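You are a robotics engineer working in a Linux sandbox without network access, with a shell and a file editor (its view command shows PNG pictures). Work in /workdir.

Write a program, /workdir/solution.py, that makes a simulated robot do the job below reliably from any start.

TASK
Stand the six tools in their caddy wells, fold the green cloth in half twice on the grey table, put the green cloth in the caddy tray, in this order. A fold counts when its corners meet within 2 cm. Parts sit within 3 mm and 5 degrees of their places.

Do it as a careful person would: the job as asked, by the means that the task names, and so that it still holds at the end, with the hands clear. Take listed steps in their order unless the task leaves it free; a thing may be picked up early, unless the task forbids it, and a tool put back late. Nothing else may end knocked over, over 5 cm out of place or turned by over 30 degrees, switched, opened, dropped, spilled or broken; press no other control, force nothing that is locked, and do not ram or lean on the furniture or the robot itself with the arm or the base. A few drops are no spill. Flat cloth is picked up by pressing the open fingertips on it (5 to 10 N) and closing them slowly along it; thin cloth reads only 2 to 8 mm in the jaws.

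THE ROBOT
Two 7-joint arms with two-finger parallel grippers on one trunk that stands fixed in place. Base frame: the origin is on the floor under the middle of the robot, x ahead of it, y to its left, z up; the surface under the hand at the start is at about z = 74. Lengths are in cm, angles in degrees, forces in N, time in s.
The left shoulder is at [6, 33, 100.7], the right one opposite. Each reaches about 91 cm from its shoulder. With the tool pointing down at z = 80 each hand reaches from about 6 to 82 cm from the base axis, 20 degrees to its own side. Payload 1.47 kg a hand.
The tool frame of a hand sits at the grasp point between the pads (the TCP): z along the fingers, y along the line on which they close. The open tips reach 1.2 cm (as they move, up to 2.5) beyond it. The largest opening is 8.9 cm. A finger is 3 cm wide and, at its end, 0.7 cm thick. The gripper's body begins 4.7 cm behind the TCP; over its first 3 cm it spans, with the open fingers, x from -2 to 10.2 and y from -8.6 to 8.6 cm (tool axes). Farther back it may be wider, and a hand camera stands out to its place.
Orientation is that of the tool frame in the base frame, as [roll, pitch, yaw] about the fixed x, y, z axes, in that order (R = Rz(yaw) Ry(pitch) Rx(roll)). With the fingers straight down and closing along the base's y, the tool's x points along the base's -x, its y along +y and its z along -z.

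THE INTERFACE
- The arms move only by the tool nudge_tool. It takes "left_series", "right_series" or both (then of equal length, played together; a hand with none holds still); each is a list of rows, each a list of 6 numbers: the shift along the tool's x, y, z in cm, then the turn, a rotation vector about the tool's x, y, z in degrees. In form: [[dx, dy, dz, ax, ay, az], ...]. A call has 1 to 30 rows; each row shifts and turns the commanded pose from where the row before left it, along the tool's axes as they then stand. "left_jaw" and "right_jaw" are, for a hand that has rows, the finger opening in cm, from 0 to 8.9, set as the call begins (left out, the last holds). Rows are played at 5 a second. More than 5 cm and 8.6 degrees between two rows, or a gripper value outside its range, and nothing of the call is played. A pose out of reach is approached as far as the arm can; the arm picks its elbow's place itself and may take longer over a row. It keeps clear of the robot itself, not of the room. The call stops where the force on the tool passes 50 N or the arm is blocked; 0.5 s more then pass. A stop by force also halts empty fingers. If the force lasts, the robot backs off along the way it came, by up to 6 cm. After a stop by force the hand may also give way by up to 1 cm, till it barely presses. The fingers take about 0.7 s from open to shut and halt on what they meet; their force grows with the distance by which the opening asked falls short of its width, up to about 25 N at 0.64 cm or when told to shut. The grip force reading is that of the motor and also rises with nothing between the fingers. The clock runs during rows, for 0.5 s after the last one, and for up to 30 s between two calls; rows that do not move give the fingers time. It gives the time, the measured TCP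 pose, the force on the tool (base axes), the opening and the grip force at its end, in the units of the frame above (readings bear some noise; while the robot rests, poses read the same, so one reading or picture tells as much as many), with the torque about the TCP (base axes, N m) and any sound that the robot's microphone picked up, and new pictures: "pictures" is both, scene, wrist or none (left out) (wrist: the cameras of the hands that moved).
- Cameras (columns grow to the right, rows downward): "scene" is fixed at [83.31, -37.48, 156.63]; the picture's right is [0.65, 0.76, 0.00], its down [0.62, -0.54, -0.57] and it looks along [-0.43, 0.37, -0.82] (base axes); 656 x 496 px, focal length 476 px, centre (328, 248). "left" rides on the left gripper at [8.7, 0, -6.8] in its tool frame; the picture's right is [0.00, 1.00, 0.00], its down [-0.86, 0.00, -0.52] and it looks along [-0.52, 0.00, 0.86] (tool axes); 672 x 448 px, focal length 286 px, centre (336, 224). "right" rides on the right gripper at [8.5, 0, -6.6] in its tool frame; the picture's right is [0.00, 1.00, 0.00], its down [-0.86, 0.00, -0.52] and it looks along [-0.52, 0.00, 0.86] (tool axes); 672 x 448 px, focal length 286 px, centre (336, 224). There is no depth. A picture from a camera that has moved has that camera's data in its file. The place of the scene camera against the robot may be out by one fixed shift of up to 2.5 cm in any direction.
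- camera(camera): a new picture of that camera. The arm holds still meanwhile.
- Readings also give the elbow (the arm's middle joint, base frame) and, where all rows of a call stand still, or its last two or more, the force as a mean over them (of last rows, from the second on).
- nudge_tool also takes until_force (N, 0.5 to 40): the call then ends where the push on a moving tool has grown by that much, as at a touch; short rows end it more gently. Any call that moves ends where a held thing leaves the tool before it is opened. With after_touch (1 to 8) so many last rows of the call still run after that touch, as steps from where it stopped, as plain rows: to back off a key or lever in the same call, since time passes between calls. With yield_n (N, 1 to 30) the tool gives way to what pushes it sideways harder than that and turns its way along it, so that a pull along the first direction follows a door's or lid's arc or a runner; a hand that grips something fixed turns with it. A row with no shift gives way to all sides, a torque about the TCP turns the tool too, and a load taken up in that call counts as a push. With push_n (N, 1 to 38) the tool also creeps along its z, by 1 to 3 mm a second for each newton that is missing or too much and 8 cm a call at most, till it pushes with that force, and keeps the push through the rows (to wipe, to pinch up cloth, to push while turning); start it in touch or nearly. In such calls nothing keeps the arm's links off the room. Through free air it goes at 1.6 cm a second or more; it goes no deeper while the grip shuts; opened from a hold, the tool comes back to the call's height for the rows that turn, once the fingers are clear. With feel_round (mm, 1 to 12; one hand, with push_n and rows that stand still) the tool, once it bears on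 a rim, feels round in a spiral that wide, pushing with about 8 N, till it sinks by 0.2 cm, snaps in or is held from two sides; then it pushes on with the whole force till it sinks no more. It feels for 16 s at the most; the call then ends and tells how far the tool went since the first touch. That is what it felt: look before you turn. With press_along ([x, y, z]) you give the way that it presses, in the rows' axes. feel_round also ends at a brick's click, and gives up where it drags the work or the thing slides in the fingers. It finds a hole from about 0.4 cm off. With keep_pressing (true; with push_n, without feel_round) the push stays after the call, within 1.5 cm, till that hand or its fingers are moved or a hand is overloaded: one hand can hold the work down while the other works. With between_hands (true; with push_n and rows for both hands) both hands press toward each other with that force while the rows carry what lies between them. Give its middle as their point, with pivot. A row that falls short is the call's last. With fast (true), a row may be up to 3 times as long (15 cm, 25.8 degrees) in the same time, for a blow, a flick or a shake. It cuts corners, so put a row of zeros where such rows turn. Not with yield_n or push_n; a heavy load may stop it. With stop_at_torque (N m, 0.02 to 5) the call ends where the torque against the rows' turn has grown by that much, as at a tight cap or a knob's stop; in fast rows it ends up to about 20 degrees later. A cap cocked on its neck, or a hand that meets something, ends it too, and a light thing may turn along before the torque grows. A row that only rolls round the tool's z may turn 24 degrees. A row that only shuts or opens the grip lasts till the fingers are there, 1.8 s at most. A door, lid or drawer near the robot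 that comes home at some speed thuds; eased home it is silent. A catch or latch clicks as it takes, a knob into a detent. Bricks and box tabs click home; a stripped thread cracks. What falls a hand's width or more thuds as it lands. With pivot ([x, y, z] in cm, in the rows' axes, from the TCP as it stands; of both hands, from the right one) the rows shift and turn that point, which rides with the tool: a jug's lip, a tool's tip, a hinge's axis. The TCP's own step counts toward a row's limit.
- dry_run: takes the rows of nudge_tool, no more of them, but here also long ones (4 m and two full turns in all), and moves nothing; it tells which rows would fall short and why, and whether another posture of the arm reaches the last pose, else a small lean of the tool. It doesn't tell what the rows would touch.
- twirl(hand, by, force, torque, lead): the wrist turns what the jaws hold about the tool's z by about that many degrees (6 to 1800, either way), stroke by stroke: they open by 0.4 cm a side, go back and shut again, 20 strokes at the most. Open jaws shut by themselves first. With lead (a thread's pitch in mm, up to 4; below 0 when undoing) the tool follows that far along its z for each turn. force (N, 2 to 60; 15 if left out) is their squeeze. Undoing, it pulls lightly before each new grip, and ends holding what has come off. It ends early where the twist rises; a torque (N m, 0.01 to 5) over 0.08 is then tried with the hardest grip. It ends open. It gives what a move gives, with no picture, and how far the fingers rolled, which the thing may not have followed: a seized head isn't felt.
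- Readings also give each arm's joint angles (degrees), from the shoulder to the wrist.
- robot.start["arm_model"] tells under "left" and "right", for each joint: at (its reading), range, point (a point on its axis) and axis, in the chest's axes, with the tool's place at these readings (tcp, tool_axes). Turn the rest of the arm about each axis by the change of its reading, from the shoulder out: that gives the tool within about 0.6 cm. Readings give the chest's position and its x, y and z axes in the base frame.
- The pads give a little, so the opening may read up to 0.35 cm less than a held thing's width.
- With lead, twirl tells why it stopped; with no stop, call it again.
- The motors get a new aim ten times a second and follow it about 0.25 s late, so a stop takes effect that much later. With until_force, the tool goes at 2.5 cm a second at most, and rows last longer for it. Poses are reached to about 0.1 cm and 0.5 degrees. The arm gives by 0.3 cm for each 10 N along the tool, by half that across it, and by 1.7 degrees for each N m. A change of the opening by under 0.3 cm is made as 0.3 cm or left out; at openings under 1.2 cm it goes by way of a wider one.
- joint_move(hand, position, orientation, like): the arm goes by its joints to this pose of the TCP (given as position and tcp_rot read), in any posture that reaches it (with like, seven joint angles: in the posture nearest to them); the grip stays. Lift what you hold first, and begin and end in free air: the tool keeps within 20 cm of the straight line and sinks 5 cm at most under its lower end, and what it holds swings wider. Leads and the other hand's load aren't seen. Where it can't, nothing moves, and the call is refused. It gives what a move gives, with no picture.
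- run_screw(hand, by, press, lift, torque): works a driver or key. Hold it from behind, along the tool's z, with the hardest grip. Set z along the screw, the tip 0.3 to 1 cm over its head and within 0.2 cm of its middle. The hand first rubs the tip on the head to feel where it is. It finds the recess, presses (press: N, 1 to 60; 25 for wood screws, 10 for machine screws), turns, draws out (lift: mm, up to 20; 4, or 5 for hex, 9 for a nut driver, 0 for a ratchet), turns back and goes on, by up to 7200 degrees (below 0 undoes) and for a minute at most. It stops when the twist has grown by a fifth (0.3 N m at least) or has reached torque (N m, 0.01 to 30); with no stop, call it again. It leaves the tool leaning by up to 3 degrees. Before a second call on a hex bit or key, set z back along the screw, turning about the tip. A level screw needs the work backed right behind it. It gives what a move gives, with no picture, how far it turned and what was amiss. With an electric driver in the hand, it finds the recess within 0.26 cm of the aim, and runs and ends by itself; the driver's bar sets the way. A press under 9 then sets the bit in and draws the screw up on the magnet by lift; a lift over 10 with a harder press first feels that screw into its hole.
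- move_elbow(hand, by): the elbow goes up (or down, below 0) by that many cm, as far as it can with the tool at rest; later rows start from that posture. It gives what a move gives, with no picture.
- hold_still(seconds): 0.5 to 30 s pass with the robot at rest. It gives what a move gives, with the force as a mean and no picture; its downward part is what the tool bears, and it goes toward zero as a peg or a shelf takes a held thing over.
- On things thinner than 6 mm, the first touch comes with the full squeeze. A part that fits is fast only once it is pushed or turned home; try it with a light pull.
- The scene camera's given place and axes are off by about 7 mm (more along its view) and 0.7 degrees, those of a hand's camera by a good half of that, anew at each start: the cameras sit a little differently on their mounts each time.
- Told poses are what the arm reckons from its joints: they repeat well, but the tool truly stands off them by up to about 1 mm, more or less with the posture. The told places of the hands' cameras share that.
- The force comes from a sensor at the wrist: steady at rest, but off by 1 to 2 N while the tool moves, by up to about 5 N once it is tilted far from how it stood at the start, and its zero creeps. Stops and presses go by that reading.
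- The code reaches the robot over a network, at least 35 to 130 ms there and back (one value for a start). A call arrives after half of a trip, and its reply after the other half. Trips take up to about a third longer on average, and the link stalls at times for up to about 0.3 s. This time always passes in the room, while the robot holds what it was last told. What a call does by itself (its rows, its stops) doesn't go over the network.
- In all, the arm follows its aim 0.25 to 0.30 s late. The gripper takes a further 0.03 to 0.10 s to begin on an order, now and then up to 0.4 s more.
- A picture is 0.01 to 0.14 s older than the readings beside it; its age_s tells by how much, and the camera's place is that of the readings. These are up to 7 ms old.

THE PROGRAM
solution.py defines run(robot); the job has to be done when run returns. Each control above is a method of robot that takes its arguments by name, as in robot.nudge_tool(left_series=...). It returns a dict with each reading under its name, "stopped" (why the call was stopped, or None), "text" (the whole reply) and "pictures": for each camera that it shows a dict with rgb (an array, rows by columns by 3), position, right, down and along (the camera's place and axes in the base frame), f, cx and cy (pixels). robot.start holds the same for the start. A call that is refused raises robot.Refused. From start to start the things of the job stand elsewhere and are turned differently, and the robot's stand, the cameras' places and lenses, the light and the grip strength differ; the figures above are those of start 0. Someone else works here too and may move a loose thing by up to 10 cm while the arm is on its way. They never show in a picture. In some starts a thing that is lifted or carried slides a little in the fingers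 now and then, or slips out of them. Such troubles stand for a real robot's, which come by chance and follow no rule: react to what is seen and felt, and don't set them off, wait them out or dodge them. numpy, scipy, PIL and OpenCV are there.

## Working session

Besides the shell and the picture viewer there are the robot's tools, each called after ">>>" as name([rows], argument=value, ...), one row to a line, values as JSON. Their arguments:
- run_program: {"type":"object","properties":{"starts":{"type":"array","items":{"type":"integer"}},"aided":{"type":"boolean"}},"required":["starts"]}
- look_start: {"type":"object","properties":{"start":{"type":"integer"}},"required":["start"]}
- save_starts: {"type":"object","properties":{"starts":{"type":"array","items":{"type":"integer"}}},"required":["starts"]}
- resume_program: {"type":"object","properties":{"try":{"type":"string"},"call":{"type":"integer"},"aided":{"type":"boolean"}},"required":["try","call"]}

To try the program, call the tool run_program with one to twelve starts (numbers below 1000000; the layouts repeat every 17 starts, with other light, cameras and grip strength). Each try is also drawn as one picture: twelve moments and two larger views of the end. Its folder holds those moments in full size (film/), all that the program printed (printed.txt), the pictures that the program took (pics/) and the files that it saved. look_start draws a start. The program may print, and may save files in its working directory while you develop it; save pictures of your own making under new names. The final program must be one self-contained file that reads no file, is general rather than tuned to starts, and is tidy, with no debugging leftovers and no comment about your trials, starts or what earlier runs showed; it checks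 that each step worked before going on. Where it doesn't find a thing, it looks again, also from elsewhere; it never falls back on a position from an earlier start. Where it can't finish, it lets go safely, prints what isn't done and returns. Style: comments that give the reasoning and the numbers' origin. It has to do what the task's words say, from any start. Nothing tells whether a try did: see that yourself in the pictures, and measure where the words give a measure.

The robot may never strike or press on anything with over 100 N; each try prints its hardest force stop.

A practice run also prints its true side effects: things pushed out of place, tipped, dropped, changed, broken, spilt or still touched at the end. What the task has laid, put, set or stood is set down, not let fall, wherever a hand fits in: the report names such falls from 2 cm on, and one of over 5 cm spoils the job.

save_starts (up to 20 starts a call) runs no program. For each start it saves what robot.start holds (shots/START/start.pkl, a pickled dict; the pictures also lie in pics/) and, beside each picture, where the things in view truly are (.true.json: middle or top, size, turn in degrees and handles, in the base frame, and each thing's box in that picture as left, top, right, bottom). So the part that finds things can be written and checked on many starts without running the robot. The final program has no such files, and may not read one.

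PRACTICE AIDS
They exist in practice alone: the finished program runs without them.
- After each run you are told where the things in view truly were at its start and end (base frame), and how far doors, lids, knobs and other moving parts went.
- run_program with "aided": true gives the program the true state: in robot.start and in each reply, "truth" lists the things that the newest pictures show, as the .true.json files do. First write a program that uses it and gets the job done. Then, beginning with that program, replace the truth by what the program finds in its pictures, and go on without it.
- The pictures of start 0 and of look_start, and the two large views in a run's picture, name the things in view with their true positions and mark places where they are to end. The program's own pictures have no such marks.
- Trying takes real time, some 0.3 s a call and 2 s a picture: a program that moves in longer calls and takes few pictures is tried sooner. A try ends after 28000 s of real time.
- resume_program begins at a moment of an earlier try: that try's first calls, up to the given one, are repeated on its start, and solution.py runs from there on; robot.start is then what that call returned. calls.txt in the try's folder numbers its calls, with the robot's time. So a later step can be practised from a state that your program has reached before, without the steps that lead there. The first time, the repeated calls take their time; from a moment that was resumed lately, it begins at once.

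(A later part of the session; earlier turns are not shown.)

```bash
cd /workdir && cat src/view.py src/cloth_see.py dev/logger.py dev/p4.py
```

```text
# ---------------------------------------------------------------------------
# Pictures
# ---------------------------------------------------------------------------

class View:
    """One picture of a hand camera, balanced so that the grey table reads (1, 1, 1)."""

    def __init__(self, picture):
        self.origin = np.array(picture["position"], float)
        self.axes = np.column_stack([picture["right"], picture["down"], picture["along"]])
        self.focal = picture["f"]
        self.centre = np.array([picture["cx"], picture["cy"]]) - 0.5
        rgb = picture["rgb"].astype(np.float32)
        some = rgb[::4, ::4].reshape(-1, 3)
        grey = some[(np.ptp(some, axis=1) < 0.32 * some.max(axis=1)) & (some.max(axis=1) > 45)]
        level = np.percentile(grey[:, 1], 65)
        self.rgb = rgb / (np.median(grey / grey[:, 1:2], axis=0) * level)
        self.size = np.array(rgb.shape[1::-1])

    def pixels(self, points):
        local = (np.asarray(points) - self.origin) @ self.axes
        return self.centre + self.focal * local[..., :2] / np.maximum(local[..., 2:], 1e-3)

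    def on_plane(self, pixels, z):
        """Where the pixels' rays meet the level z, as x, y."""
        flat = (np.asarray(pixels, float) - self.centre) / self.focal
        rays = flat @ self.axes[:, :2].T + self.axes[:, 2]
        return self.origin[:2] + rays[..., :2] * (z - self.origin[2]) / np.minimum(rays[..., 2:], -1e-3)

    def inside(self, pixels, margin=2):
        return np.all((pixels >= margin) & (pixels <= self.size - 1 - margin), axis=-1)


def sample(image, pixels):
    """The image's values at (column, row) places of any shape."""
    flat = np.clip(pixels.reshape(-1, 2), -2, 4000).astype(np.float32)
    padded = np.zeros((-len(flat) % 1024 + len(flat), 2), np.float32)
    padded[:len(flat)] = flat
    values = cv2.remap(image, padded.reshape(-1, 1024, 2), None, cv2.INTER_LINEAR, borderMode=cv2.BORDER_REPLICATE)
    return values.reshape(-1, *image.shape[2:])[:len(flat)].reshape(pixels.shape[:-1] + image.shape[2:])


# ---------------------------------------------------------------------------
# Seeing the cloth
# ---------------------------------------------------------------------------

SPACING = 0.1  # cm between the points of an outline


def greenness(view):
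    """About 0.33 on the cloth, 0.17 where it shines, and near 0 on grey and on teal."""
    r, g, b = cv2.split(cv2.GaussianBlur(view.rgb, (0, 0), 0.8))
    return (g - np.maximum(r, b)) / (g + 0.12)


def fit_line(points):
    middle = points.mean(axis=0)
    direction = np.linalg.svd(points - middle, full_matrices=False)[2][0]
    return middle, direction * np.sign(direction @ (points[-1] - points[0]))


def crossing(a, u, b, v):
    return a + u * ((b - a) @ across(v)) / (u @ across(v))


class Corner:
    """A jutting point of the cloth's outline, with the two edges that run from it."""

    def __init__(self, outline, index):
        steps = np.arange(int(36 / SPACING))
        count = len(outline.points)
        lines, self.lengths, wobble = [], [], 0.0
        for way in (1, -1):
            arm = outline.points[(index + way * steps) % count]
            seen = outline.seen[(index + way * steps) % count]
            middle, direction = fit_line(arm[4:26])
            wobble = max(wobble, np.std((arm[4:26] - middle) @ across(direction)))
            lines.append((middle, direction))
            self.lengths.append(self._straight_length(arm, seen))
        self.edges = [direction for _, direction in lines]
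        self.angle = np.degrees(np.arccos(np.clip(self.edges[0] @ self.edges[1], -1, 1)))
        self.inward = unit(self.edges[0] + self.edges[1])
        self.point = outline.points[index]
        meeting = crossing(*lines[0], *lines[1]) if 25 < self.angle < 150 else self.point
        blunt = dist(meeting, self.point)
        if blunt < 0.5:
            self.point = meeting
        # A corner of the cloth itself that lies flat is square, sharp and straight-edged;
        # what a fold makes of the outline seldom is all three. Under 1 is a sure one.
        self.doubt = np.linalg.norm([(self.angle - 90) / 9, blunt / 0.55, wobble / 0.06])

    @staticmethod
    def _straight_length(arm, seen):
        """How far the outline runs on without a bend."""
        end = 10
        while end + 5 < len(arm) and seen[end:end + 5].all():
            chord = arm[end + 5] - arm[3]
            if np.abs((arm[3:end + 5] - arm[3]) @ across(unit(chord))).max() > 0.12 + 0.028 * np.linalg.norm(chord):
                break
            end += 5
        return dist(arm[end], arm[0])


class Outline:
    """The edge of the largest green patch in a view, as it lies on the level z."""

    def __init__(self, view, z):
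        self.view, self.z = view, z
        self.green = greenness(view)
        fine = cv2.resize(self.green, None, fx=3, fy=3, interpolation=cv2.INTER_LINEAR) > 0.14
        contours = cv2.findContours(fine.astype(np.uint8), cv2.RETR_EXTERNAL, cv2.CHAIN_APPROX_NONE)[0]
        self.area, self.corners, self.whole = 0.0, [], False
        if not contours or max(map(cv2.contourArea, contours)) < 9 * 300:
            return
        points = view.on_plane((max(contours, key=cv2.contourArea)[:, 0] - 1) / 3, z)
        points = ndimage.gaussian_filter1d(points, 2.0, axis=0, mode="wrap")
        run = np.r_[0, np.cumsum(np.linalg.norm(np.diff(points, axis=0), axis=1))]
        self.points = np.column_stack([np.interp(np.arange(0, run[-1], SPACING), run, c) for c in points.T])
        x, y = self.points.T
        self.area = (x @ np.roll(y, -1) - y @ np.roll(x, -1)) / 2
        if self.area < 0:
            self.points, self.area = self.points[::-1], -self.area
        self.middle = self.points.mean(axis=0)

        # The edge isn't the cloth's own at the picture's border or beside the black fingers.
        pixels = view.pixels(np.c_[self.points, np.full(len(self.points), z)])
        black = (cv2.blur(view.rgb.max(axis=2), (3, 3)) < 0.3) & (self.green < 0.1)
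        black = cv2.morphologyEx(black.astype(np.uint8), cv2.MORPH_OPEN, np.ones((5, 5)))
        self.seen = view.inside(pixels) & (sample(cv2.dilate(black, np.ones((9, 9))), pixels) == 0)
        self.whole = self.seen.mean() > 0.99

        ahead = np.roll(self.points, -12, axis=0) - self.points
        behind = self.points - np.roll(self.points, 12, axis=0)
        bend = wrap(heading(ahead.T) - heading(behind.T))
        clear = ndimage.minimum_filter1d(self.seen, 31, mode="wrap")
        peaks = (bend == ndimage.maximum_filter1d(bend, 21, mode="wrap")) & (bend > 35) & clear
        self.corners = [Corner(self, i) for i in np.flatnonzero(peaks)]

    def covers(self, points):
        """For each point on the table, whether the cloth lies there."""
        points = np.asarray(points, float)
        places = np.concatenate([points, np.full(points.shape[:-1] + (1,), self.z)], axis=-1)
        return sample(self.green, self.view.pixels(places)) > 0.14

    def corner_near(self, point, within):
        near = [c for c in self.corners if dist(c.point, point) < within]
        return min(near, key=lambda c: dist(c.point, point) + 0.3 * c.doubt, default=None)

import time as _time, pickle as _pickle
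np.set_printoptions(precision=2, suppress=True, linewidth=200)
_logf = open('log.txt', 'w', buffering=1)
def log(*a): print(*a, file=_logf)
class Logged:
    """development only: logs every call, keeps the pictures"""
    def __init__(s, robot):
        s._r = robot; s.start = robot.start; s.Refused = robot.Refused; s.n = 0; s.tr = robot.start.get('truth', []); s.last = robot.start
        s.t0 = _time.time()
    def truth(s, name):
        for t in s.tr:
            if t['name'] == name: return t
    def __getattr__(s, name):
        def f(**a):
            t = _time.time()
            r = getattr(s._r, name)(**a)
            s.n += 1
            if 'truth' in r: s.tr = r['truth']
            if 'left_position' in r: s.last = r
            hs = [h for h in ('left', 'right') if h + '_series' in a or a.get('hand') == h]
            o = ' '.join('%s=%s' % (k, v) for k, v in a.items() if not k.endswith('series') and k != 'pictures')
            st = (r.get('stopped') or '')
            st = 'TOUCH' if 'as much as was asked' in st else st[:90]
            log('  #%d %s w%.0f t%s %s %s' % (s.n, name[:5], _time.time() - s.t0, r.get('time_s'), o, st),
                  *['| %s %s %s F%s g%s %s j7 %s' % (h[0], np.round(Arms.pose(type('A', (Arms,), {'reading': r, '__init__': lambda s: None})(), h), 2).tolist(), len(a.get(h + '_series', [])), r.get(h + '_force'), r.get(h + '_finger_gap'), r.get(h + '_grip_force'), r[h + '_joint angles'][6]) for h in hs if h + '_position' in r])
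            known = ('left_', 'right_', 'chest', 'time_s', 'left joints', 'right joints', 'stopped in', 'stops so far')
            for l in r['text'].split('\n'):
                if not l.startswith(known) and l != 'taken': log('      >', l[:260])
            if r.get('pictures'):
                d = {k: v for k, v in s.last.items() if k not in ('pictures', 'text')}
                d['truth'] = s.tr
                d['pictures'] = {c: {**p, 'rgb': cv2.imencode('.png', np.ascontiguousarray(p['rgb'][..., ::-1]))[1]} for c, p in r['pictures'].items()}
                _pickle.dump(d, open('r%03d.pkl' % s.n, 'wb'))
                c = s.truth('green cloth')
                if c: log('      cloth', c.get('own_corners'), c.get('lies_open'), c.get('top_z'))
            return r
        return f

TABLE = 74.0; CLOTH = 31.2
class Lost(Exception): pass
class X:
    def __init__(s, robot):
        s.R = Logged(robot); s.A = Arms(s.R)
        cad = s.R.truth('cleaning caddy'); u = towards(cad['yaw'])
        ys = [cad['centre'][1] + a * 10.3 * u[1] + b * 15.3 * across(u)[1] for a in (1, -1) for b in (1, -1)]
        s.yl = min(min(ys) - 8, -14); s.xn = s.R.truth('grey table')['top'][0] - 39.5 + 4
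        s.xn = max(s.xn, 26)
        log('work', s.yl, s.xn)
    def go(s, **k):
        if not s.A.move(**k) and 'until_force' not in k: raise Lost(s.A.reading['stopped'])
    def outline(s, h): return Outline(View(s.A.reading['pictures'][h]), TABLE + 0.1)
    def tc(s): return np.array(s.R.truth('green cloth')['own_corners'])
    def look(s, xy, park=False):
        A = s.A; r = A.pose('right')
        k = dict(right=[at_height(r, max(r[2], 88)), pose(np.array(xy) + [-3, 0], 112, -180, (20, 0))])
        if park:
            l = A.pose('left'); k['left'] = [at_height(l, max(l[2], 92)), pose((32, s.yl + 18), 102, 60)]
        s.go(**k, jaw=OPEN, look=True)
        return s.outline('right')
    def yaw_for(s, h, xy, closing, want):
        opts = [free_yaw(h, xy, closing + 90 + k) for k in (0, 180)]
        return min(opts, key=lambda o: abs(o[0] - want) + 10 * max(0, 50 - o[1]))[0]
    def pinch(s, plans, opening, force=6):
        """plans: hand -> (corner, plan(corner) -> (xy, closing heading), wanted yaw)"""
        A = s.A; P = {}
        for h, (c, plan, want) in plans.items():
            xy, closing = plan(c); P[h] = pose(xy, TABLE + 8, s.yaw_for(h, xy, closing, want))
        s.go(**{h: [at_height(in_reach(h, p), 92), in_reach(h, p)] for h, p in P.items()}, jaw=opening, look=True)
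        for h, (c, plan, want) in plans.items():
            c2 = s.outline(h).corner_near(c.point, 2.5)
            if c2 is None: log('NO CORNER close up', h, c.point); c2 = c
            log('corner', h, c.point, c2.point, round(c2.angle), np.round(c2.lengths, 1), round(c2.doubt, 2))
            xy, closing = plan(c2); P[h] = in_reach(h, pose(xy, TABLE + 1.2, s.yaw_for(h, xy, closing, P[h][3])))
        s.go(**P)
        s.go(**{h: at_height(p, TABLE - 0.5) for h, p in P.items()}, step=0.45, until_force=3)
        A.stay(list(P), 2, push_n=force)
        if not A.stay(list(P), 1, jaw=0, push_n=force): raise Lost('stop in pinch')
        s.go(**{h: at_height(A.pose(h), TABLE + 1.5) for h in P}, jaw=0, step=1, look=True)
        for h in P:
            if A.gap(h) < 0.08: raise Lost('missed ' + h)
    def tip(s, o, direction):
        return max(o.corners, key=lambda c: c.point @ direction)
    def kite(s, start, direction, length, z_end):
        A = s.A; r = A.pose('right'); yaw = r[3]
        s.go(right=[at_height(r, 92), pose(start, TABLE + 46, yaw)], rest=3)
        s.go(right=[pose(start, TABLE + 41, yaw), pose(start + length * direction, z_end, yaw)], step=3)
    def stretch_lay(s, hang, yaws, xa, xb, z_end, upto):
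        A = s.A; l, r = A.pose('left'), A.pose('right')
        d = np.clip(dist(l[:3], r[:3]) - 2, 19, upto - 6)
        yl = s.yl - 1.5
        s.go(left=[at_height(l, l[2] + 6), in_reach('left', pose((xa, yl), TABLE + hang + 4, yaws[0]))], right=[at_height(r, r[2] + 6), pose((xa, yl - d), TABLE + hang + 4, yaws[1])])
        s.go(right=pose((xa, yl - upto), TABLE + hang + 4, yaws[1]), step=0.5, until_force=2)
        d = dist(A.pose('left')[:3], A.pose('right')[:3]); log('STRETCH', d); print('stretch %.1f' % d)
        d -= 0.5
        ts = np.linspace(0, 1, 4)
        way = [(xa + (xb - xa) * t, TABLE + hang + (z_end - hang) * t) for t in ts]
        s.go(left=[in_reach('left', pose((x, yl), z, yaws[0])) for x, z in way], right=[pose((x, yl - d), z, yaws[1]) for x, z in way], step=3, look=True)
    def report(s, what, o):
        C = s.tc(); t = s.R.truth('green cloth')
        print(what, 'area %.0f' % o.area, 'open', t['lies_open'], 'top', t['top_z'], 'sides', np.round([dist(C[i], C[i - 1]) for i in range(4)], 1), 'diag', np.round([dist(C[0], C[2]), dist(C[1], C[3])], 1))
        log('==', what, s.R.n)

def on_tip(c, depth=2.3): return c.point + depth * c.inward, heading(c.inward)
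def on_edge(c):
    k = int(np.argmax(c.lengths)); u = c.edges[k]; n = across(u) * np.sign(across(u) @ c.inward)
    return c.point + np.clip(c.lengths[k] - 1.5, 5, 8) * u + 1.7 * n, heading(n)
def style_plan(style, edge):
    def plan(c):
        k = int(np.argmax([e @ edge for e in c.edges])); u, n = c.edges[k], c.edges[1 - k]
        if style == 0: return c.point + 2.0 * c.inward, heading(c.inward)
        if style == 1: return c.point + 1.5 * u + 1.2 * n, heading(n)
        if style == 2: return c.point + 1.5 * u + 2.2 * n, heading(n)
        if style == 3: return c.point + 1.2 * u + 1.5 * n, heading(u)
    return plan

def run(robot):
    x = X(robot); A = x.A
    var = int(round(robot.start['left_position'][0] * 100)) % 4
    print('style', var)
    try:
        mid = np.array(x.R.truth('green cloth')['centre'][:2])
        o = x.look(mid, park=True)
        x.pinch({'right': (x.tip(o, unit([-0.2, -1])), on_tip, -180)}, 4)
        far = np.array([x.xn + 30, x.yl - 30]); u = unit([-1, 0.3])
        x.kite(far, u, 30, TABLE + 8)
        x.go(right=at_height(A.pose('right'), TABLE + 2))
        A.stay(['right'], 1, jaw=4)
        o = x.look(far + 12 * u); x.report('kite', o)
        x.pinch({'right': (x.tip(o, -u), on_edge, -150)}, 4)
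        start = np.array([x.xn + 10, x.yl - 3]); u = unit([0.2, -1])
        x.kite(start, u, 33, TABLE + 10)
        x.go(left=in_reach('left', pose(start + [-4, -3], 94, 0)), look=True)
        o = x.outline('left')
        x.pinch({'left': (x.tip(o, -u), on_tip, 0)}, 4)
        x.stretch_lay(25, (A.pose('left')[3], A.pose('right')[3]), x.xn + 25, x.xn + 1, 2, 44)
        A.stay(['right'], 1, jaw=4)
        o = x.look((x.xn + 16, x.yl - 22)); x.report('triangle', o)
        c = x.tip(o, np.array([1, 0])); log('apex', c.point, c.doubt, c.lengths, dist(c.point, A.pose('left')[:2]))
        x.pinch({'right': (c, on_tip, -90)}, 3.5)
        r = A.pose('right')
        x.stretch_lay(30, (A.pose('left')[3] + 30, r[3] - 0), x.xn + 31, x.xn + 1, 1.2, 34)
        A.stay(HANDS, 1, jaw=3.5)
        o = x.look((x.xn + 16, x.yl - 16), park=True); x.report('laid', o)
        for k in range(2):
            cl, cr = x.tip(o, unit([-1, 1])), x.tip(o, unit([-1, -1]))
            if max(cl.doubt, cr.doubt) > 1.3 or abs(dist(cl.point, cr.point) - CLOTH) > 1.5:
                log('near corners unclean', cl.doubt, cr.doubt)
            e = unit(cr.point - cl.point)
            if k == 0:
                cl, cr = x.tip(o, unit([1, 1])), x.tip(o, unit([1, -1])); e = unit(cr.point - cl.point)
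                x.pinch({'left': (cl, style_plan(0, e), 45), 'right': (cr, style_plan(var, -e), -200)}, 3)
                ya = [A.pose(h)[3] for h in HANDS]
                x.stretch_lay(30, (ya[0] + 0, ya[1]), x.xn + 1, x.xn + 31, 1.0, 34)
            else:
                x.pinch({'left': (cl, style_plan(var, e), 70), 'right': (cr, style_plan(var, -e), -200)}, 3)
                ya = [A.pose(h)[3] for h in HANDS]
                x.stretch_lay(30, ya, x.xn + 31, x.xn + 1, 1.0, 34)
            A.stay(HANDS, 1, jaw=3)
            o = x.look((x.xn + 16, x.yl - 16), park=True); x.report('relaid', o)
    except Lost as e:
        print('LOST', e, 'at', x.R.n)
```

```bash
cd /workdir && cat dev/show.py dev/t_out.py && cut -c1-330 runs/006_start1/log.txt | head -130
```

```text
import sys, pickle, glob, cv2, numpy as np
def load(f):
    d=pickle.load(open(f,'rb'))
    for p in d['pictures'].values():
        if p['rgb'].ndim==1: p['rgb']=np.ascontiguousarray(cv2.imdecode(p['rgb'],1)[...,::-1])
    return d
def grid(ims,cols,scale,out):
    h=max(i.shape[0] for i in ims); w=max(i.shape[1] for i in ims)
    rows=(len(ims)+cols-1)//cols
    S=np.zeros((rows*h,cols*w,3),np.uint8)
    for k,i in enumerate(ims): S[k//cols*h:k//cols*h+i.shape[0],k%cols*w:k%cols*w+i.shape[1]]=i
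    cv2.imwrite(out,cv2.resize(S,None,fx=scale,fy=scale,interpolation=cv2.INTER_AREA if scale<1 else cv2.INTER_CUBIC))
if __name__=='__main__':
    # show.py cols scale run[:n,n,..[:cams]] ...
    cols,scale=int(sys.argv[1]),float(sys.argv[2]); ims=[]
    for a in sys.argv[3:]:
        parts=a.split(':')+['','']
        run=glob.glob('runs/'+parts[0])[0]
        fs=sorted(glob.glob(run+'/r[0-9]*.pkl'))
        if parts[1]:
            sel=set()
            for t in parts[1].split(','):
                lo,_,hi=t.partition('-'); sel|=set(range(int(lo),int(hi or lo)+1))
            fs=[f for f in fs if int(f[-7:-4]) in sel]
        for f in fs:
            for c,p in load(f)['pictures'].items():
                if parts[2] and c[0] not in parts[2]: continue
                i=np.ascontiguousarray(p['rgb'][:448,:,::-1]); cv2.putText(i,run.split('/')[-1]+' '+f[-7:-4]+c[0],(5,24),0,0.8,(0,255,255),2); ims.append(i)
    grid(ims,cols,scale,'viz/a.png'); print(len(ims))
import sys, glob, json
sys.path.insert(0,'dev')
from show import load, grid
exec(open('src/motion.py').read()+open('src/view.py').read()+open('src/cloth_see.py').read())
def draw(p,truth,label,half=25,res=0.125,centre=None):
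    v=View(p); o=Outline(v,74.1)
    if not o.area: return np.zeros((int(2*half/res),)*2+(3,),np.uint8)
    m=o.middle if centre is None else centre
    xs=np.arange(half,-half,-res)
    X=np.stack(np.broadcast_arrays(m[0]+xs[:,None],m[1]+xs[None,:],74.1),-1)
    px=v.pixels(X); im=np.ascontiguousarray(np.clip(sample(v.rgb,px)*150,0,255).astype(np.uint8)[...,::-1]); im[~v.inside(px,0)]=0
    P=lambda q:(int(round((half-(q[1]-m[1]))/res)),int(round((half-(q[0]-m[0]))/res)))
    for q in o.points[~o.seen][::3]: cv2.circle(im,P(q),1,(0,0,255),-1)
    for t in truth or []:
        if t['name']=='green cloth':
            for q in t['own_corners']: cv2.circle(im,P(q),3,(255,0,255),1)
    for c in o.corners:
        if c.doubt<2:
            for e,l in zip(c.edges,c.lengths): cv2.line(im,P(c.point-c.inward*.5),P(c.point-c.inward*.5+e*l),(255,0,0),1)
        cv2.putText(im,'%.1f'%c.doubt,tuple(np.array(P(c.point-c.inward*2.5))+[-10,4]),0,0.42,(0,0,200) if c.doubt<1.2 else (0,0,0),1)
    cv2.putText(im,label+' A%.0f'%o.area,(3,14),0,0.5,(0,255,255),1)
    return im
if __name__=='__main__':
    cols,scale=int(sys.argv[1]),float(sys.argv[2]); ims=[]
    for a in sys.argv[3:]:
        if a=='shots':
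            import pickle
            for s in range(17):
                d=pickle.load(open(f'shots/{s}/start.pkl','rb'))
                ims.append(draw(d['pictures']['right'],json.load(open(f'shots/{s}/pics/000_right.true.json'))['things'],str(s),half=18))
            continue
        parts=a.split(':')+['','']
        for run in sorted(glob.glob('runs/'+parts[0])):
            fs=sorted(glob.glob(run+'/r[0-9]*.pkl'))
            if parts[1]:
                sel=set()
                for t in parts[1].split(','):
                    if t=='last': sel.add(int(fs[-1][-7:-4])); continue
                    lo,_,hi=t.partition('-'); sel|=set(range(int(lo),int(hi or lo)+1))
                fs=[f for f in fs if int(f[-7:-4]) in sel]
            for f in fs:
                d=load(f)
                for c,p in d['pictures'].items():
                    if c=='scene' or (parts[2] and c[0] not in parts[2]): continue
                    if 'h' in parts[2] and p['position'][2]<100: continue
                    ims.append(draw(p,d.get('truth'),run.split('/')[-1]+' '+f[-7:-4]+c[0]))
    grid(ims,cols,scale,'viz/a.png'); print(len(ims))
work -25.13613133463181 26
  #1 nudge w6 t6.0 left_jaw=8.9 right_jaw=8.9  | l [31.93, -7.13, 101.9, 59.8, 0.01, 0.22] 26 F[0.0, -0.3, 0.3] g8.89 0.1 j7 -63.0 | r [33.2, -38.78, 112.01, -179.8, 20.2, 0.07] 26 F[0.2, -0.1, 0.2] g8.89 0.1 j7 -24.3
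      cloth [[42.7, -30.0, 74.1], [33.1, -36.1, 74.1], [27.5, -49.4, 74.1], [42.8, -38.8, 74.2]] 0.19 80.4
  #2 nudge w10 t8.8 right_jaw=4.0  | r [30.76, -49.32, 81.92, -164.9, -0.41, -0.01] 10 F[0.0, -0.3, -0.1] g3.96 0.1 j7 -46.6
      cloth [[42.7, -30.0, 74.1], [33.1, -36.1, 74.1], [27.5, -49.4, 74.1], [42.8, -38.8, 74.2]] 0.19 80.4
corner right [ 31.54 -51.5 ] [ 31.63 -51.39] 95 [4.4 4.5] 0.83
  #3 nudge w13 t10.1   | r [31.13, -49.1, 75.21, -166.1, 0.05, -0.19] 3 F[-0.1, 0.1, 0.1] g3.96 0.0 j7 -45.1
  #4 nudge w21 t11.7 until_force=3 TOUCH | r [31.16, -49.22, 74.19, -166.6, 0.46, 0.21] 4 F[-0.1, -0.2, 1.4] g3.96 0.0 j7 -46.4
  #5 nudge w27 t12.8 push_n=6  | r [31.16, -49.21, 74.14, -166.6, 0.56, 0.24] 2 F[-0.9, -0.1, 5.3] g4.0 0.9 j7 -46.7
  #6 nudge w40 t14.4 push_n=6 right_jaw=0.0  | r [31.19, -49.2, 74.24, -166.4, 0.41, -0.0] 1 F[-0.5, -0.1, 6.8] g0.72 16.9 j7 -46.2
  #7 nudge w49 t15.5 right_jaw=0.0  | r [31.12, -49.14, 75.3, -166.4, 0.29, 0.07] 2 F[0.0, -0.1, -0.3] g0.25 5.5 j7 -45.8
      cloth [[42.6, -30.1, 74.1], [33.1, -36.1, 74.1], [28.2, -49.0, 76.6], [42.8, -39.3, 74.2]] 0.2 79.6
  #8 nudge w68 t19.4   | r [55.22, -55.04, 118.84, -166.4, -0.05, 0.19] 18 F[-0.1, -0.4, -0.4] g0.25 5.9 j7 -37.9
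      > right hand out of reach, approached as far as the arm can: row 15 (row 15: the arm is stretched; short by 1.3 cm and 0.0 degrees)
  #9 nudge w89 t23.6   | r [27.15, -46.48, 82.1, -166.6, -0.02, 0.1] 18 F[0.2, -0.1, 0.1] g0.25 6.6 j7 -43.9
  #10 nudge w95 t24.9   | r [27.14, -46.49, 75.97, -166.5, -0.14, 0.17] 3 F[-0.2, 0.1, 0.2] g0.25 6.1 j7 -43.8
  #11 nudge w98 t25.9 right_jaw=4.0  | r [27.15, -46.51, 75.98, -166.5, -0.12, 0.07] 1 F[-0.1, 0.0, 0.2] g3.96 0.2 j7 -43.8
  #12 nudge w104 t29.0 right_jaw=8.9  | r [41.48, -51.63, 112.04, -179.65, 19.8, -0.17] 12 F[0.0, -0.2, 0.0] g8.89 0.0 j7 -33.7
      cloth [[50.3, -47.2, 74.1], [48.0, -54.4, 74.3], [22.6, -46.3, 74.1], [41.5, -52.6, 76.7]] 0.29 77.7
== kite 12
  #13 nudge w107 t32.1 right_jaw=4.0  | r [46.11, -53.67, 82.02, -135.8, 0.21, 0.07] 12 F[-0.1, 0.0, 0.4] g4.0 0.1 j7 -72.7
      cloth [[50.3, -47.2, 74.1], [48.0, -54.4, 74.3], [22.6, -46.3, 74.1], [41.5, -52.6, 76.7]] 0.29 77.7
corner right [ 50.74 -51.46] [ 50.71 -51.64] 110 [1.5 4.4] 3.16
  #14 nudge w110 t33.4   | r [46.05, -54.21, 75.18, -132.6, -0.01, 0.28] 3 F[0.0, -0.4, -0.1] g4.0 0.2 j7 -78.4
  #15 nudge w116 t35.0 until_force=3 TOUCH | r [46.15, -54.19, 74.23, -132.7, 0.07, -0.07] 4 F[-0.4, -0.3, 1.3] g4.0 0.3 j7 -78.2
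  #16 nudge w120 t36.1 push_n=6  | r [46.15, -54.2, 74.18, -132.7, 0.14, 0.01] 2 F[-1.1, -0.2, 5.5] g4.03 1.2 j7 -78.3
  #17 nudge w126 t37.3 push_n=6 right_jaw=0.0  | r [46.16, -54.16, 74.23, -132.7, 0.21, 0.08] 1 F[-0.8, 1.2, 5.7] g0.22 22.7 j7 -78.5
  #18 nudge w132 t38.4 right_jaw=0.0  | r [46.01, -54.18, 75.22, -132.7, 0.07, 0.07] 2 F[0.0, 0.0, -0.1] g0.22 22.4 j7 -78.0
      cloth [[51.1, -47.8, 74.1], [47.5, -54.0, 74.4], [23.6, -46.3, 74.2], [42.9, -54.0, 75.9]] 0.29 77.5
  #19 nudge w150 t42.8   | r [36.03, -27.89, 119.96, -132.7, 0.07, -0.07] 19 F[-0.1, -0.1, -0.5] g0.22 23.1 j7 -43.9
  #20 nudge w164 t47.1   | r [42.42, -60.69, 84.12, -132.7, 0.14, 0.01] 18 F[0.0, -0.1, -0.1] g0.22 22.8 j7 -86.3
  #21 nudge w173 t49.7   | l [31.91, -31.16, 93.93, 0.09, 2.41, -5.39] 10 F[0.3, 0.2, -0.1] g8.89 0.0 j7 -103.8
      cloth [[46.8, -40.3, 74.1], [43.4, -59.8, 82.8], [38.4, -36.0, 75.4], [39.1, -27.1, 74.7]] 0.3 85.4
  #22 nudge w182 t52.5 left_jaw=4.0  | l [41.28, -28.36, 81.99, 46.34, 1.85, -3.56] 10 F[-0.4, -0.6, -0.5] g4.03 0.1 j7 -67.3
      cloth [[46.8, -40.3, 74.1], [43.4, -59.8, 82.8], [38.4, -36.0, 75.4], [39.1, -27.1, 74.7]] 0.3 85.4
corner left [ 39.57 -26.75] [ 38.99 -26.45] 100 [5.4 8. ] 1.19
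  #23 nudge w186 t53.8   | l [40.6, -28.1, 75.2, 45.11, 0.99, -1.98] 3 F[0.0, -0.4, -0.1] g4.03 0.1 j7 -67.5
  #24 nudge w192 t55.6 until_force=3 TOUCH | l [40.65, -28.08, 73.94, 45.21, 1.07, -1.76] 4 F[0.2, -0.2, 1.2] g4.03 0.4 j7 -67.4
  #25 nudge w196 t56.6 push_n=6  | l [40.69, -28.15, 73.92, 45.21, 1.21, -1.9] 2 F[0.3, 0.5, 4.3] g4.03 0.1 j7 -67.3
  #26 nudge w200 t57.9 push_n=6 left_jaw=0.0  | l [40.73, -28.26, 74.01, 45.21, 1.0, -1.98] 1 F[0.2, -1.0, 5.9] g0.22 23.0 j7 -67.5
  #27 nudge w207 t58.9 left_jaw=0.0  | l [40.63, -28.06, 74.99, 45.21, 1.0, -1.98] 2 F[0.1, -0.3, -0.1] g0.14 23.0 j7 -67.4
      cloth [[46.8, -40.2, 74.1], [43.5, -59.8, 82.8], [37.9, -35.8, 75.4], [40.4, -28.2, 76.3]] 0.29 85.4
  #28 nudge w222 t61.4   | l [50.98, -26.83, 103.03, 45.18, 14.19, -18.88] 9 F[0.3, -0.5, 0.0] g0.14 22.6 j7 -75.7 | r [50.97, -58.47, 103.04, -132.6, 0.07, -0.07] 9 F[-0.2, 0.2, -0.2] g0.22 22.8 j7 -78.2
  #29 nudge w244 t66.6 until_force=2 TOUCH | r [50.93, -68.69, 103.02, -132.7, -0.01, 0.14] 25 F[0.0, 1.7, -0.4] g0.22 22.9 j7 -89.4
STRETCH 41.76207097088685
  #30 nudge w263 t70.1   | l [27.0, -26.63, 76.0, 45.1, 0.14, 0.0] 14 F[0.4, -1.7, 0.2] g0.14 22.8 j7 -54.3 | r [26.99, -68.06, 75.97, -132.7, 0.16, -0.42] 14 F[0.0, 1.6, 0.4] g0.22 22.8 j7 -111.5
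      cloth [[48.8, -44.5, 74.2], [28.1, -67.3, 74.7], [39.7, -44.8, 74.1], [26.8, -26.8, 77.4]] 0.52 77.6
  #31 nudge w268 t71.3 right_jaw=4.0  | r [27.08, -68.11, 75.95, -132.7, 0.16, -0.42] 1 F[0.0, -0.1, 0.2] g4.0 0.1 j7 -111.5
  #32 nudge w282 t74.6 right_jaw=8.9  | r [39.09, -47.26, 112.07, -180.07, 19.4, 0.17] 13 F[0.0, -0.3, -0.2] g8.89 0.1 j7 -32.7
      cloth [[48.9, -42.8, 74.2], [27.0, -65.4, 74.1], [39.7, -43.2, 74.1], [26.9, -26.8, 77.4]] 0.56 77.4
== triangle 32
apex [ 48.34 -42.79] 0.3214087260533868 [18.87273423590615, 30.34458522893045] 26.75632214163142
  #33 nudge w298 t78.9 right_jaw=3.5  | r [46.27, -42.92, 82.11, -86.4, 0.49, 0.13] 18 F[-0.1, -0.1, 0.0] g3.46 0.1 j7 -107.9
      cloth [[48.9, -42.8, 74.2], [27.0, -65.4, 74.1], [39.7, -43.2, 74.1], [26.9, -26.8, 77.4]] 0.56 77.4
corner right [ 48.34 -42.79] [ 48.61 -43.03] 88 [15.4  8. ] 0.34
  #34 nudge w303 t80.4   | r [46.24, -43.07, 75.09, -87.4, -0.2, -0.01] 3 F[0.0, 0.0, -0.1] g3.46 0.1 j7 -107.2
  #35 nudge w309 t81.9 until_force=3 TOUCH | r [46.4, -43.15, 74.12, -87.2, 0.11, -0.19] 4 F[0.0, -0.1, 1.0] g3.46 0.2 j7 -107.4
  #36 nudge w314 t83.0 push_n=6  | r [46.42, -43.17, 74.09, -87.2, 0.21, -0.19] 2 F[-0.5, -0.3, 6.3] g3.49 1.2 j7 -107.4
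  #37 nudge w323 t84.8 push_n=6 right_jaw=0.0  | r [46.47, -43.21, 74.12, -87.2, 0.4, -0.08] 1 F[-0.8, 0.6, 5.7] g0.14 22.0 j7 -107.7
  #38 nudge w331 t85.9 right_jaw=0.0  | r [46.35, -43.13, 75.21, -87.2, 0.3, -0.09] 2 F[-0.2, -0.1, 0.0] g0.14 22.2 j7 -107.5
      cloth [[46.7, -43.2, 74.1], [28.0, -65.3, 74.1], [39.8, -43.3, 74.1], [26.9, -26.8, 77.4]] 0.54 77.6
  #39 nudge w348 t89.2   | l [57.06, -26.65, 108.07, 75.31, 23.54, -27.2] 13 F[0.3, -0.6, 0.0] g0.14 23.3 j7 -49.8 | r [57.13, -50.14, 107.98, -87.2, 0.09, 0.1] 13 F[-0.1, -0.1, -0.1] g0.14 22.1 j7 -112.2
  #40 nudge w363 t92.5 until_force=2 TOUCH | r [57.03, -55.65, 107.91, -87.2, 0.09, 0.1] 22 F[0.1, 0.9, -0.2] g0.14 22.0 j7 -118.1
STRETCH 28.893652857800692
  #41 nudge w384 t96.6   | l [27.0, -26.68, 75.3, 75.2, 0.1, -0.03] 17 F[0.0, -0.8, -0.3] g0.14 23.1 j7 -25.9 | r [26.92, -55.14, 75.5, -87.1, -0.29, -0.12] 17 F[0.1, 0.7, 0.6] g0.14 21.6 j7 -134.3
      cloth [[27.7, -54.7, 75.3], [54.8, -53.1, 74.4], [48.3, -22.1, 74.2], [26.9, -26.9, 76.7]] 0.8 76.7
  #42 nudge w389 t97.9 left_jaw=3.5 right_jaw=3.5  | l [26.99, -26.69, 75.26, 75.2, 0.1, -0.03] 1 F[-0.1, 0.0, -0.3] g3.49 0.0 j7 -25.9 | r [26.93, -55.12, 75.5, -87.1, -0.29, -0.12] 1 F[-0.1, -0.1, 0.2] g3.49 0.1 j7 -134.3
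  #43 nudge w401 t102.5 left_jaw=8.9 right_jaw=8.9  | l [32.06, -7.08, 101.88, 60.2, -0.24, -0.21] 20 F[0.0, -0.4, -0.2] g8.89 0.2 j7 -63.1 | r [38.95, -41.2, 111.95, -180.0, 19.9, 0.0] 20 F[0.0, 0.1, 0.1] g8.86 0.0 j7 -32.8
      cloth [[29.5, -55.3, 74.2], [54.8, -53.1, 74.4], [48.3, -22.1, 74.3], [30.4, -27.0, 74.3]] 0.8 76.8
== laid 43
near corners unclean 3.6909773771168517 0.8138120440779835
  #44 nudge w406 t106.4 left_jaw=3.0 right_jaw=3.0  | l [46.8, -23.72, 81.96, 149.79, 1.18, -1.15] 15 F[0.2, -0.4, -0.4] g2.95 0.1 j7 26.5 | r [52.73, -51.94, 81.96, -126.8, 0.12, 0.16] 15 F[-0.2, -0.1, 0.1] g3.02 0.1 j7 -70.5
      cloth [[29.5, -55.3, 74.2], [54.8, -53.1, 74.4], [48.3, -22.1, 74.3], [30.4, -27.0, 74.3]] 0.8 76.8
corner left [ 47.87 -22.03] [ 48.11 -21.98] 90 [ 7.5 15.5] 0.63
corner right [ 54.3  -53.13] [ 54.24 -53.34] 90 [15.5  7.5] 0.21
  #45 nudge w408 t107.9   | l [47.14, -23.82, 75.17, 150.28, 1.33, -1.91] 3 F[0.0, 0.1, -0.5] g2.95 0.1 j7 26.9 | r [52.72, -52.11, 75.25, -129.2, -0.19, -0.23] 3 F[-0.2, 0.0, 0.1] g3.02 0.0 j7 -65.1
  #46 nudge w414 t109.5 until_force=3 TOUCH | l [47.16, -23.74, 74.07, 150.79, 0.91, -1.65] 4 F[-0.4, -0.3, 0.7] g2.95 0.1 j7 27.2 | r [52.72, -52.08, 74.15, -129.5, 0.08, -0.06] 4 F[0.0, 0.2, 0.8] g3.02 0.1 j7 -64.7
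  #47 nudge w419 t110.5 push_n=6  | l [47.21, -23.87, 74.04, 150.88, 1.26, -1.85] 2 F[-0.6, 0.8, 6.3] g2.95 0.4 j7 27.5 | r [52.76, -52.14, 74.09, -129.5, 0.08, -0.06] 2 F[-1.9, 0.8, 7.2] g3.1 0.9 j7 -64.6
  #48 nudge w449 t116.2 push_n=6 left_jaw=0.0 right_jaw=0.0  | l [47.17, -24.09, 74.02, 151.07, 1.03, -2.28] 1 F[0.3, -2.9, 5.8] g0.32 6.1 j7 27.4 | r [52.72, -51.97, 74.1, -129.4, 0.15, -0.13] 1 F[-1.8, 2.3, 5.9] g0.29 4.1 j7 -64.6
  #49 nudge w456 t117.2 left_jaw=0.0 right_jaw=0.0  | l [47.1, -23.84, 74.85, 151.08, 1.27, -1.84] 2 F[-0.1, -1.8, -0.4] g0.25 4.3 j7 27.6 | r [52.65, -51.99, 75.13, -129.4, 0.08, -0.06] 2 F[-0.7, 1.2, -0.1] g0.29 3.2 j7 -65.1
      cloth [[30.5, -55.3, 74.2], [53.4, -51.9, 74.4], [47.1, -22.9, 74.1], [30.4, -26.8, 74.3]] 0.78 76.6
  #50 nudge w473 t120.4   | l [27.15, -26.56, 108.01, 150.84, 2.41, -7.39] 12 F[-0.1, -0.3, -0.7] g0.25 4.2 j7 43.8 | r [27.01, -53.44, 108.02, -129.5, 0.14, 0.01] 12 F[-0.2, 0.1, 0.1] g0.29 3.6 j7 -96.2
  #51 nudge w481 t122.5 until_force=2 TOUCH | r [27.03, -55.91, 108.03, -129.5, -0.09, 0.2] 15 F[-0.2, 1.5, 0.0] g0.29 3.5 j7 -98.0
STRETCH 29.275776323297354
  #52 nudge w503 t127.3   | l [56.98, -26.6, 75.02, 151.03, 13.09, -15.07] 17 F[0.2, -0.3, 2.4] g0.25 3.3 j7 24.2 | r [57.03, -55.41, 75.03, -129.5, -0.04, -0.36] 17 F[-0.1, 0.0, 0.1] g0.29 3.5 j7 -67.4
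      cloth [[29.0, -54.9, 75.6], [57.8, -55.4, 74.3], [57.2, -25.8, 74.1], [29.2, -24.7, 75.3]] 0.95 75.9
  #53 nudge w507 t129.4 left_jaw=3.0 right_jaw=3.0  | l [57.0, -26.6, 75.06, 151.03, 13.09, -15.07] 1 F[0.1, -0.6, -0.3] g3.02 0.0 j7 24.1 | r [57.02, -55.41, 75.03, -129.5, -0.04, -0.36] 1 F[0.0, -0.2, 0.2] g2.95 0.0 j7 -67.4
  #54 nudge w516 t134.1 left_jaw=8.9 right_jaw=8.9  | l [32.07, -7.09, 101.85, 60.0, -0.11, -0.4] 20 F[0.2, -0.3, -0.4] g8.89 0.1 j7 -63.4 | r [38.92, -41.4, 111.95, -179.78, 19.9, 0.17] 20 F[0.1, 0.0, -0.1] g8.86 0.2 j7 -30.5
      cloth [[29.0, -54.9, 75.6], [58.8, -56.2, 74.1], [59.3, -25.6, 74.1], [29.2, -24.7, 75.3]] 0.97 75.6
== relaid 54
near corners unclean 0.9694203532285645 3.3706439937256807
  #55 nudge w521 t137.8 left_jaw=3.0 right_jaw=3.0  | l [29.66, -25.58, 81.95, 38.3, 0.03, 0.28] 14 F[-0.1, -0.1, -0.2] g2.95 0.0 j7 -62.5 | r [29.52, -54.05, 82.03, -240.2, 0.12, 0.19] 14 F[-0.1, 0.3, 0.2] g3.02 0.1 j7 9.9
      cloth [[29.0, -54.9, 75.6], [58.8, -56.2, 74.1], [59.3, -25.6, 74.1], [29.2, -24.7, 75.3]] 0.97 75.6
corner left [ 28.4  -24.08] [ 29.59 -23.68] 91 [4.9 5.4] 0.61
corner right [ 27.7  -55.16] [ 28.17 -54.13] 132 [2.  8.3] 4.86
  #56 nudge w524 t139.1   | l [30.59, -25.42, 75.19, 30.9, -0.09, -0.05] 3 F[-0.1, -0.3, 0.0] g2.95 0.0 j7 -68.8 | r [30.07, -53.36, 75.17, -247.4, 0.18, 0.08] 3 F[-0.2, -0.1, 0.3] g3.02 0.1 j7 22.8
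  #57 nudge w530 t140.6 until_force=3 TOUCH | l [30.61, -25.45, 74.1, 30.9, -0.03, -0.14] 4 F[0.1, -0.6, 0.2] g2.95 0.0 j7 -68.5 | r [29.97, -53.35, 74.16, -247.4, 0.22, -0.02] 4 F[0.1, -0.1, 1.1] g3.02 0.1 j7 24.3
  #58 nudge w534 t141.7 push_n=6  | l [30.65, -25.56, 73.98, 31.0, 0.17, -0.48] 2 F[-0.1, -0.5, 4.7] g2.99 0.0 j7 -68.3 | r [30.01, -53.4, 74.13, -247.4, 0.17, -0.15] 2 F[-0.9, 1.0, 5.7] g3.02 0.3 j7 24.6
  #59 nudge w563 t147.3 push_n=6 left_jaw=0.0 right_jaw=0.0  | l [30.73, -25.78, 74.03, 31.0, 0.33, -0.74] 1 F[0.9, -2.3, 5.9] g0.25 5.1 j7 -68.3 | r [30.14, -53.34, 74.22, -247.4, 0.17, -0.15] 1 F[1.2, 2.8, 6.1] g0.68 10.8 j7 25.0
  #60 nudge w572 t148.9 left_jaw=0.0 right_jaw=0.0  | l [30.62, -25.41, 74.89, 31.0, 0.05, -0.09] 2 F[0.1, -1.5, -0.3] g0.25 5.8 j7 -68.6 | r [30.08, -53.31, 75.3, -247.5, 0.0, 0.0] 2 F[-0.2, 1.3, 0.5] g0.25 23.3 j7 23.2
      cloth [[30.2, -53.7, 75.4], [57.3, -57.2, 74.1], [59.1, -26.4, 74.1], [29.8, -25.9, 75.1]] 0.94 77.1
  #61 nudge w585 t152.0   | l [56.98, -26.69, 107.92, 30.97, 23.2, -27.47] 12 F[-0.1, -0.5, -0.8] g0.25 4.8 j7 -89.7 | r [56.99, -52.44, 107.91, -247.5, -0.09, -0.04] 12 F[0.1, 0.2, 0.1] g0.25 23.1 j7 53.5
  #62 nudge w592 t154.1 until_force=2 TOUCH | r [57.03, -54.96, 107.96, -247.5, 0.0, 0.0] 17 F[-0.2, 1.2, -0.1] g0.25 22.8 j7 51.4
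STRETCH 28.159400860159412
  #63 nudge w609 t158.2   | l [27.02, -26.52, 75.0, 31.0, -0.19, 0.12] 17 F[0.1, -1.1, -0.1] g0.25 5.4 j7 -65.1 | r [26.9, -54.43, 75.02, -247.5, 0.0, 0.0] 17 F[0.1, 0.7, 0.7] g0.25 22.8 j7 16.6
      cloth [[27.0, -54.8, 75.1], [52.9, -56.5, 74.1], [56.0, -27.3, 74.1], [26.2, -27.0, 75.2]] 0.95 76.8
  #64 nudge w613 t159.5 left_jaw=3.0 right_jaw=3.0  | l [27.01, -26.52, 75.02, 31.0, -0.19, 0.12] 1 F[-0.1, -0.5, -0.1] g3.02 0.0 j7 -65.1 | r [26.92, -54.44, 75.04, -247.5, 0.0, 0.0] 1 F[-0.1, 0.1, 0.1] g3.02 0.0 j7 16.7
  #65 nudge w617 t160.9 left_jaw=8.9 right_jaw=8.9  | l [26.97, -26.54, 85.26, 31.0, 0.05, -0.09] 17 F[0.1, 0.0, -0.3] g8.89 0.1 j7 -67.2 | r [26.91, -54.45, 85.21, -247.5, 0.08, -0.18] 17 F[-0.1, 0.1, 0.2] g8.89 0.0 j7 12.7
      > left hand out of reach, approached as far as the arm can: row 4 (row 4: the arm would meet the other arm; short by 3.1 cm and 0.0 degrees)
      cloth [[25.0, -55.6, 75.2], [52.9, -56.5, 74.1], [56.0, -27.3, 74.1], [25.6, -26.7, 74.2]] 0.97 75.6
== relaid 65
```

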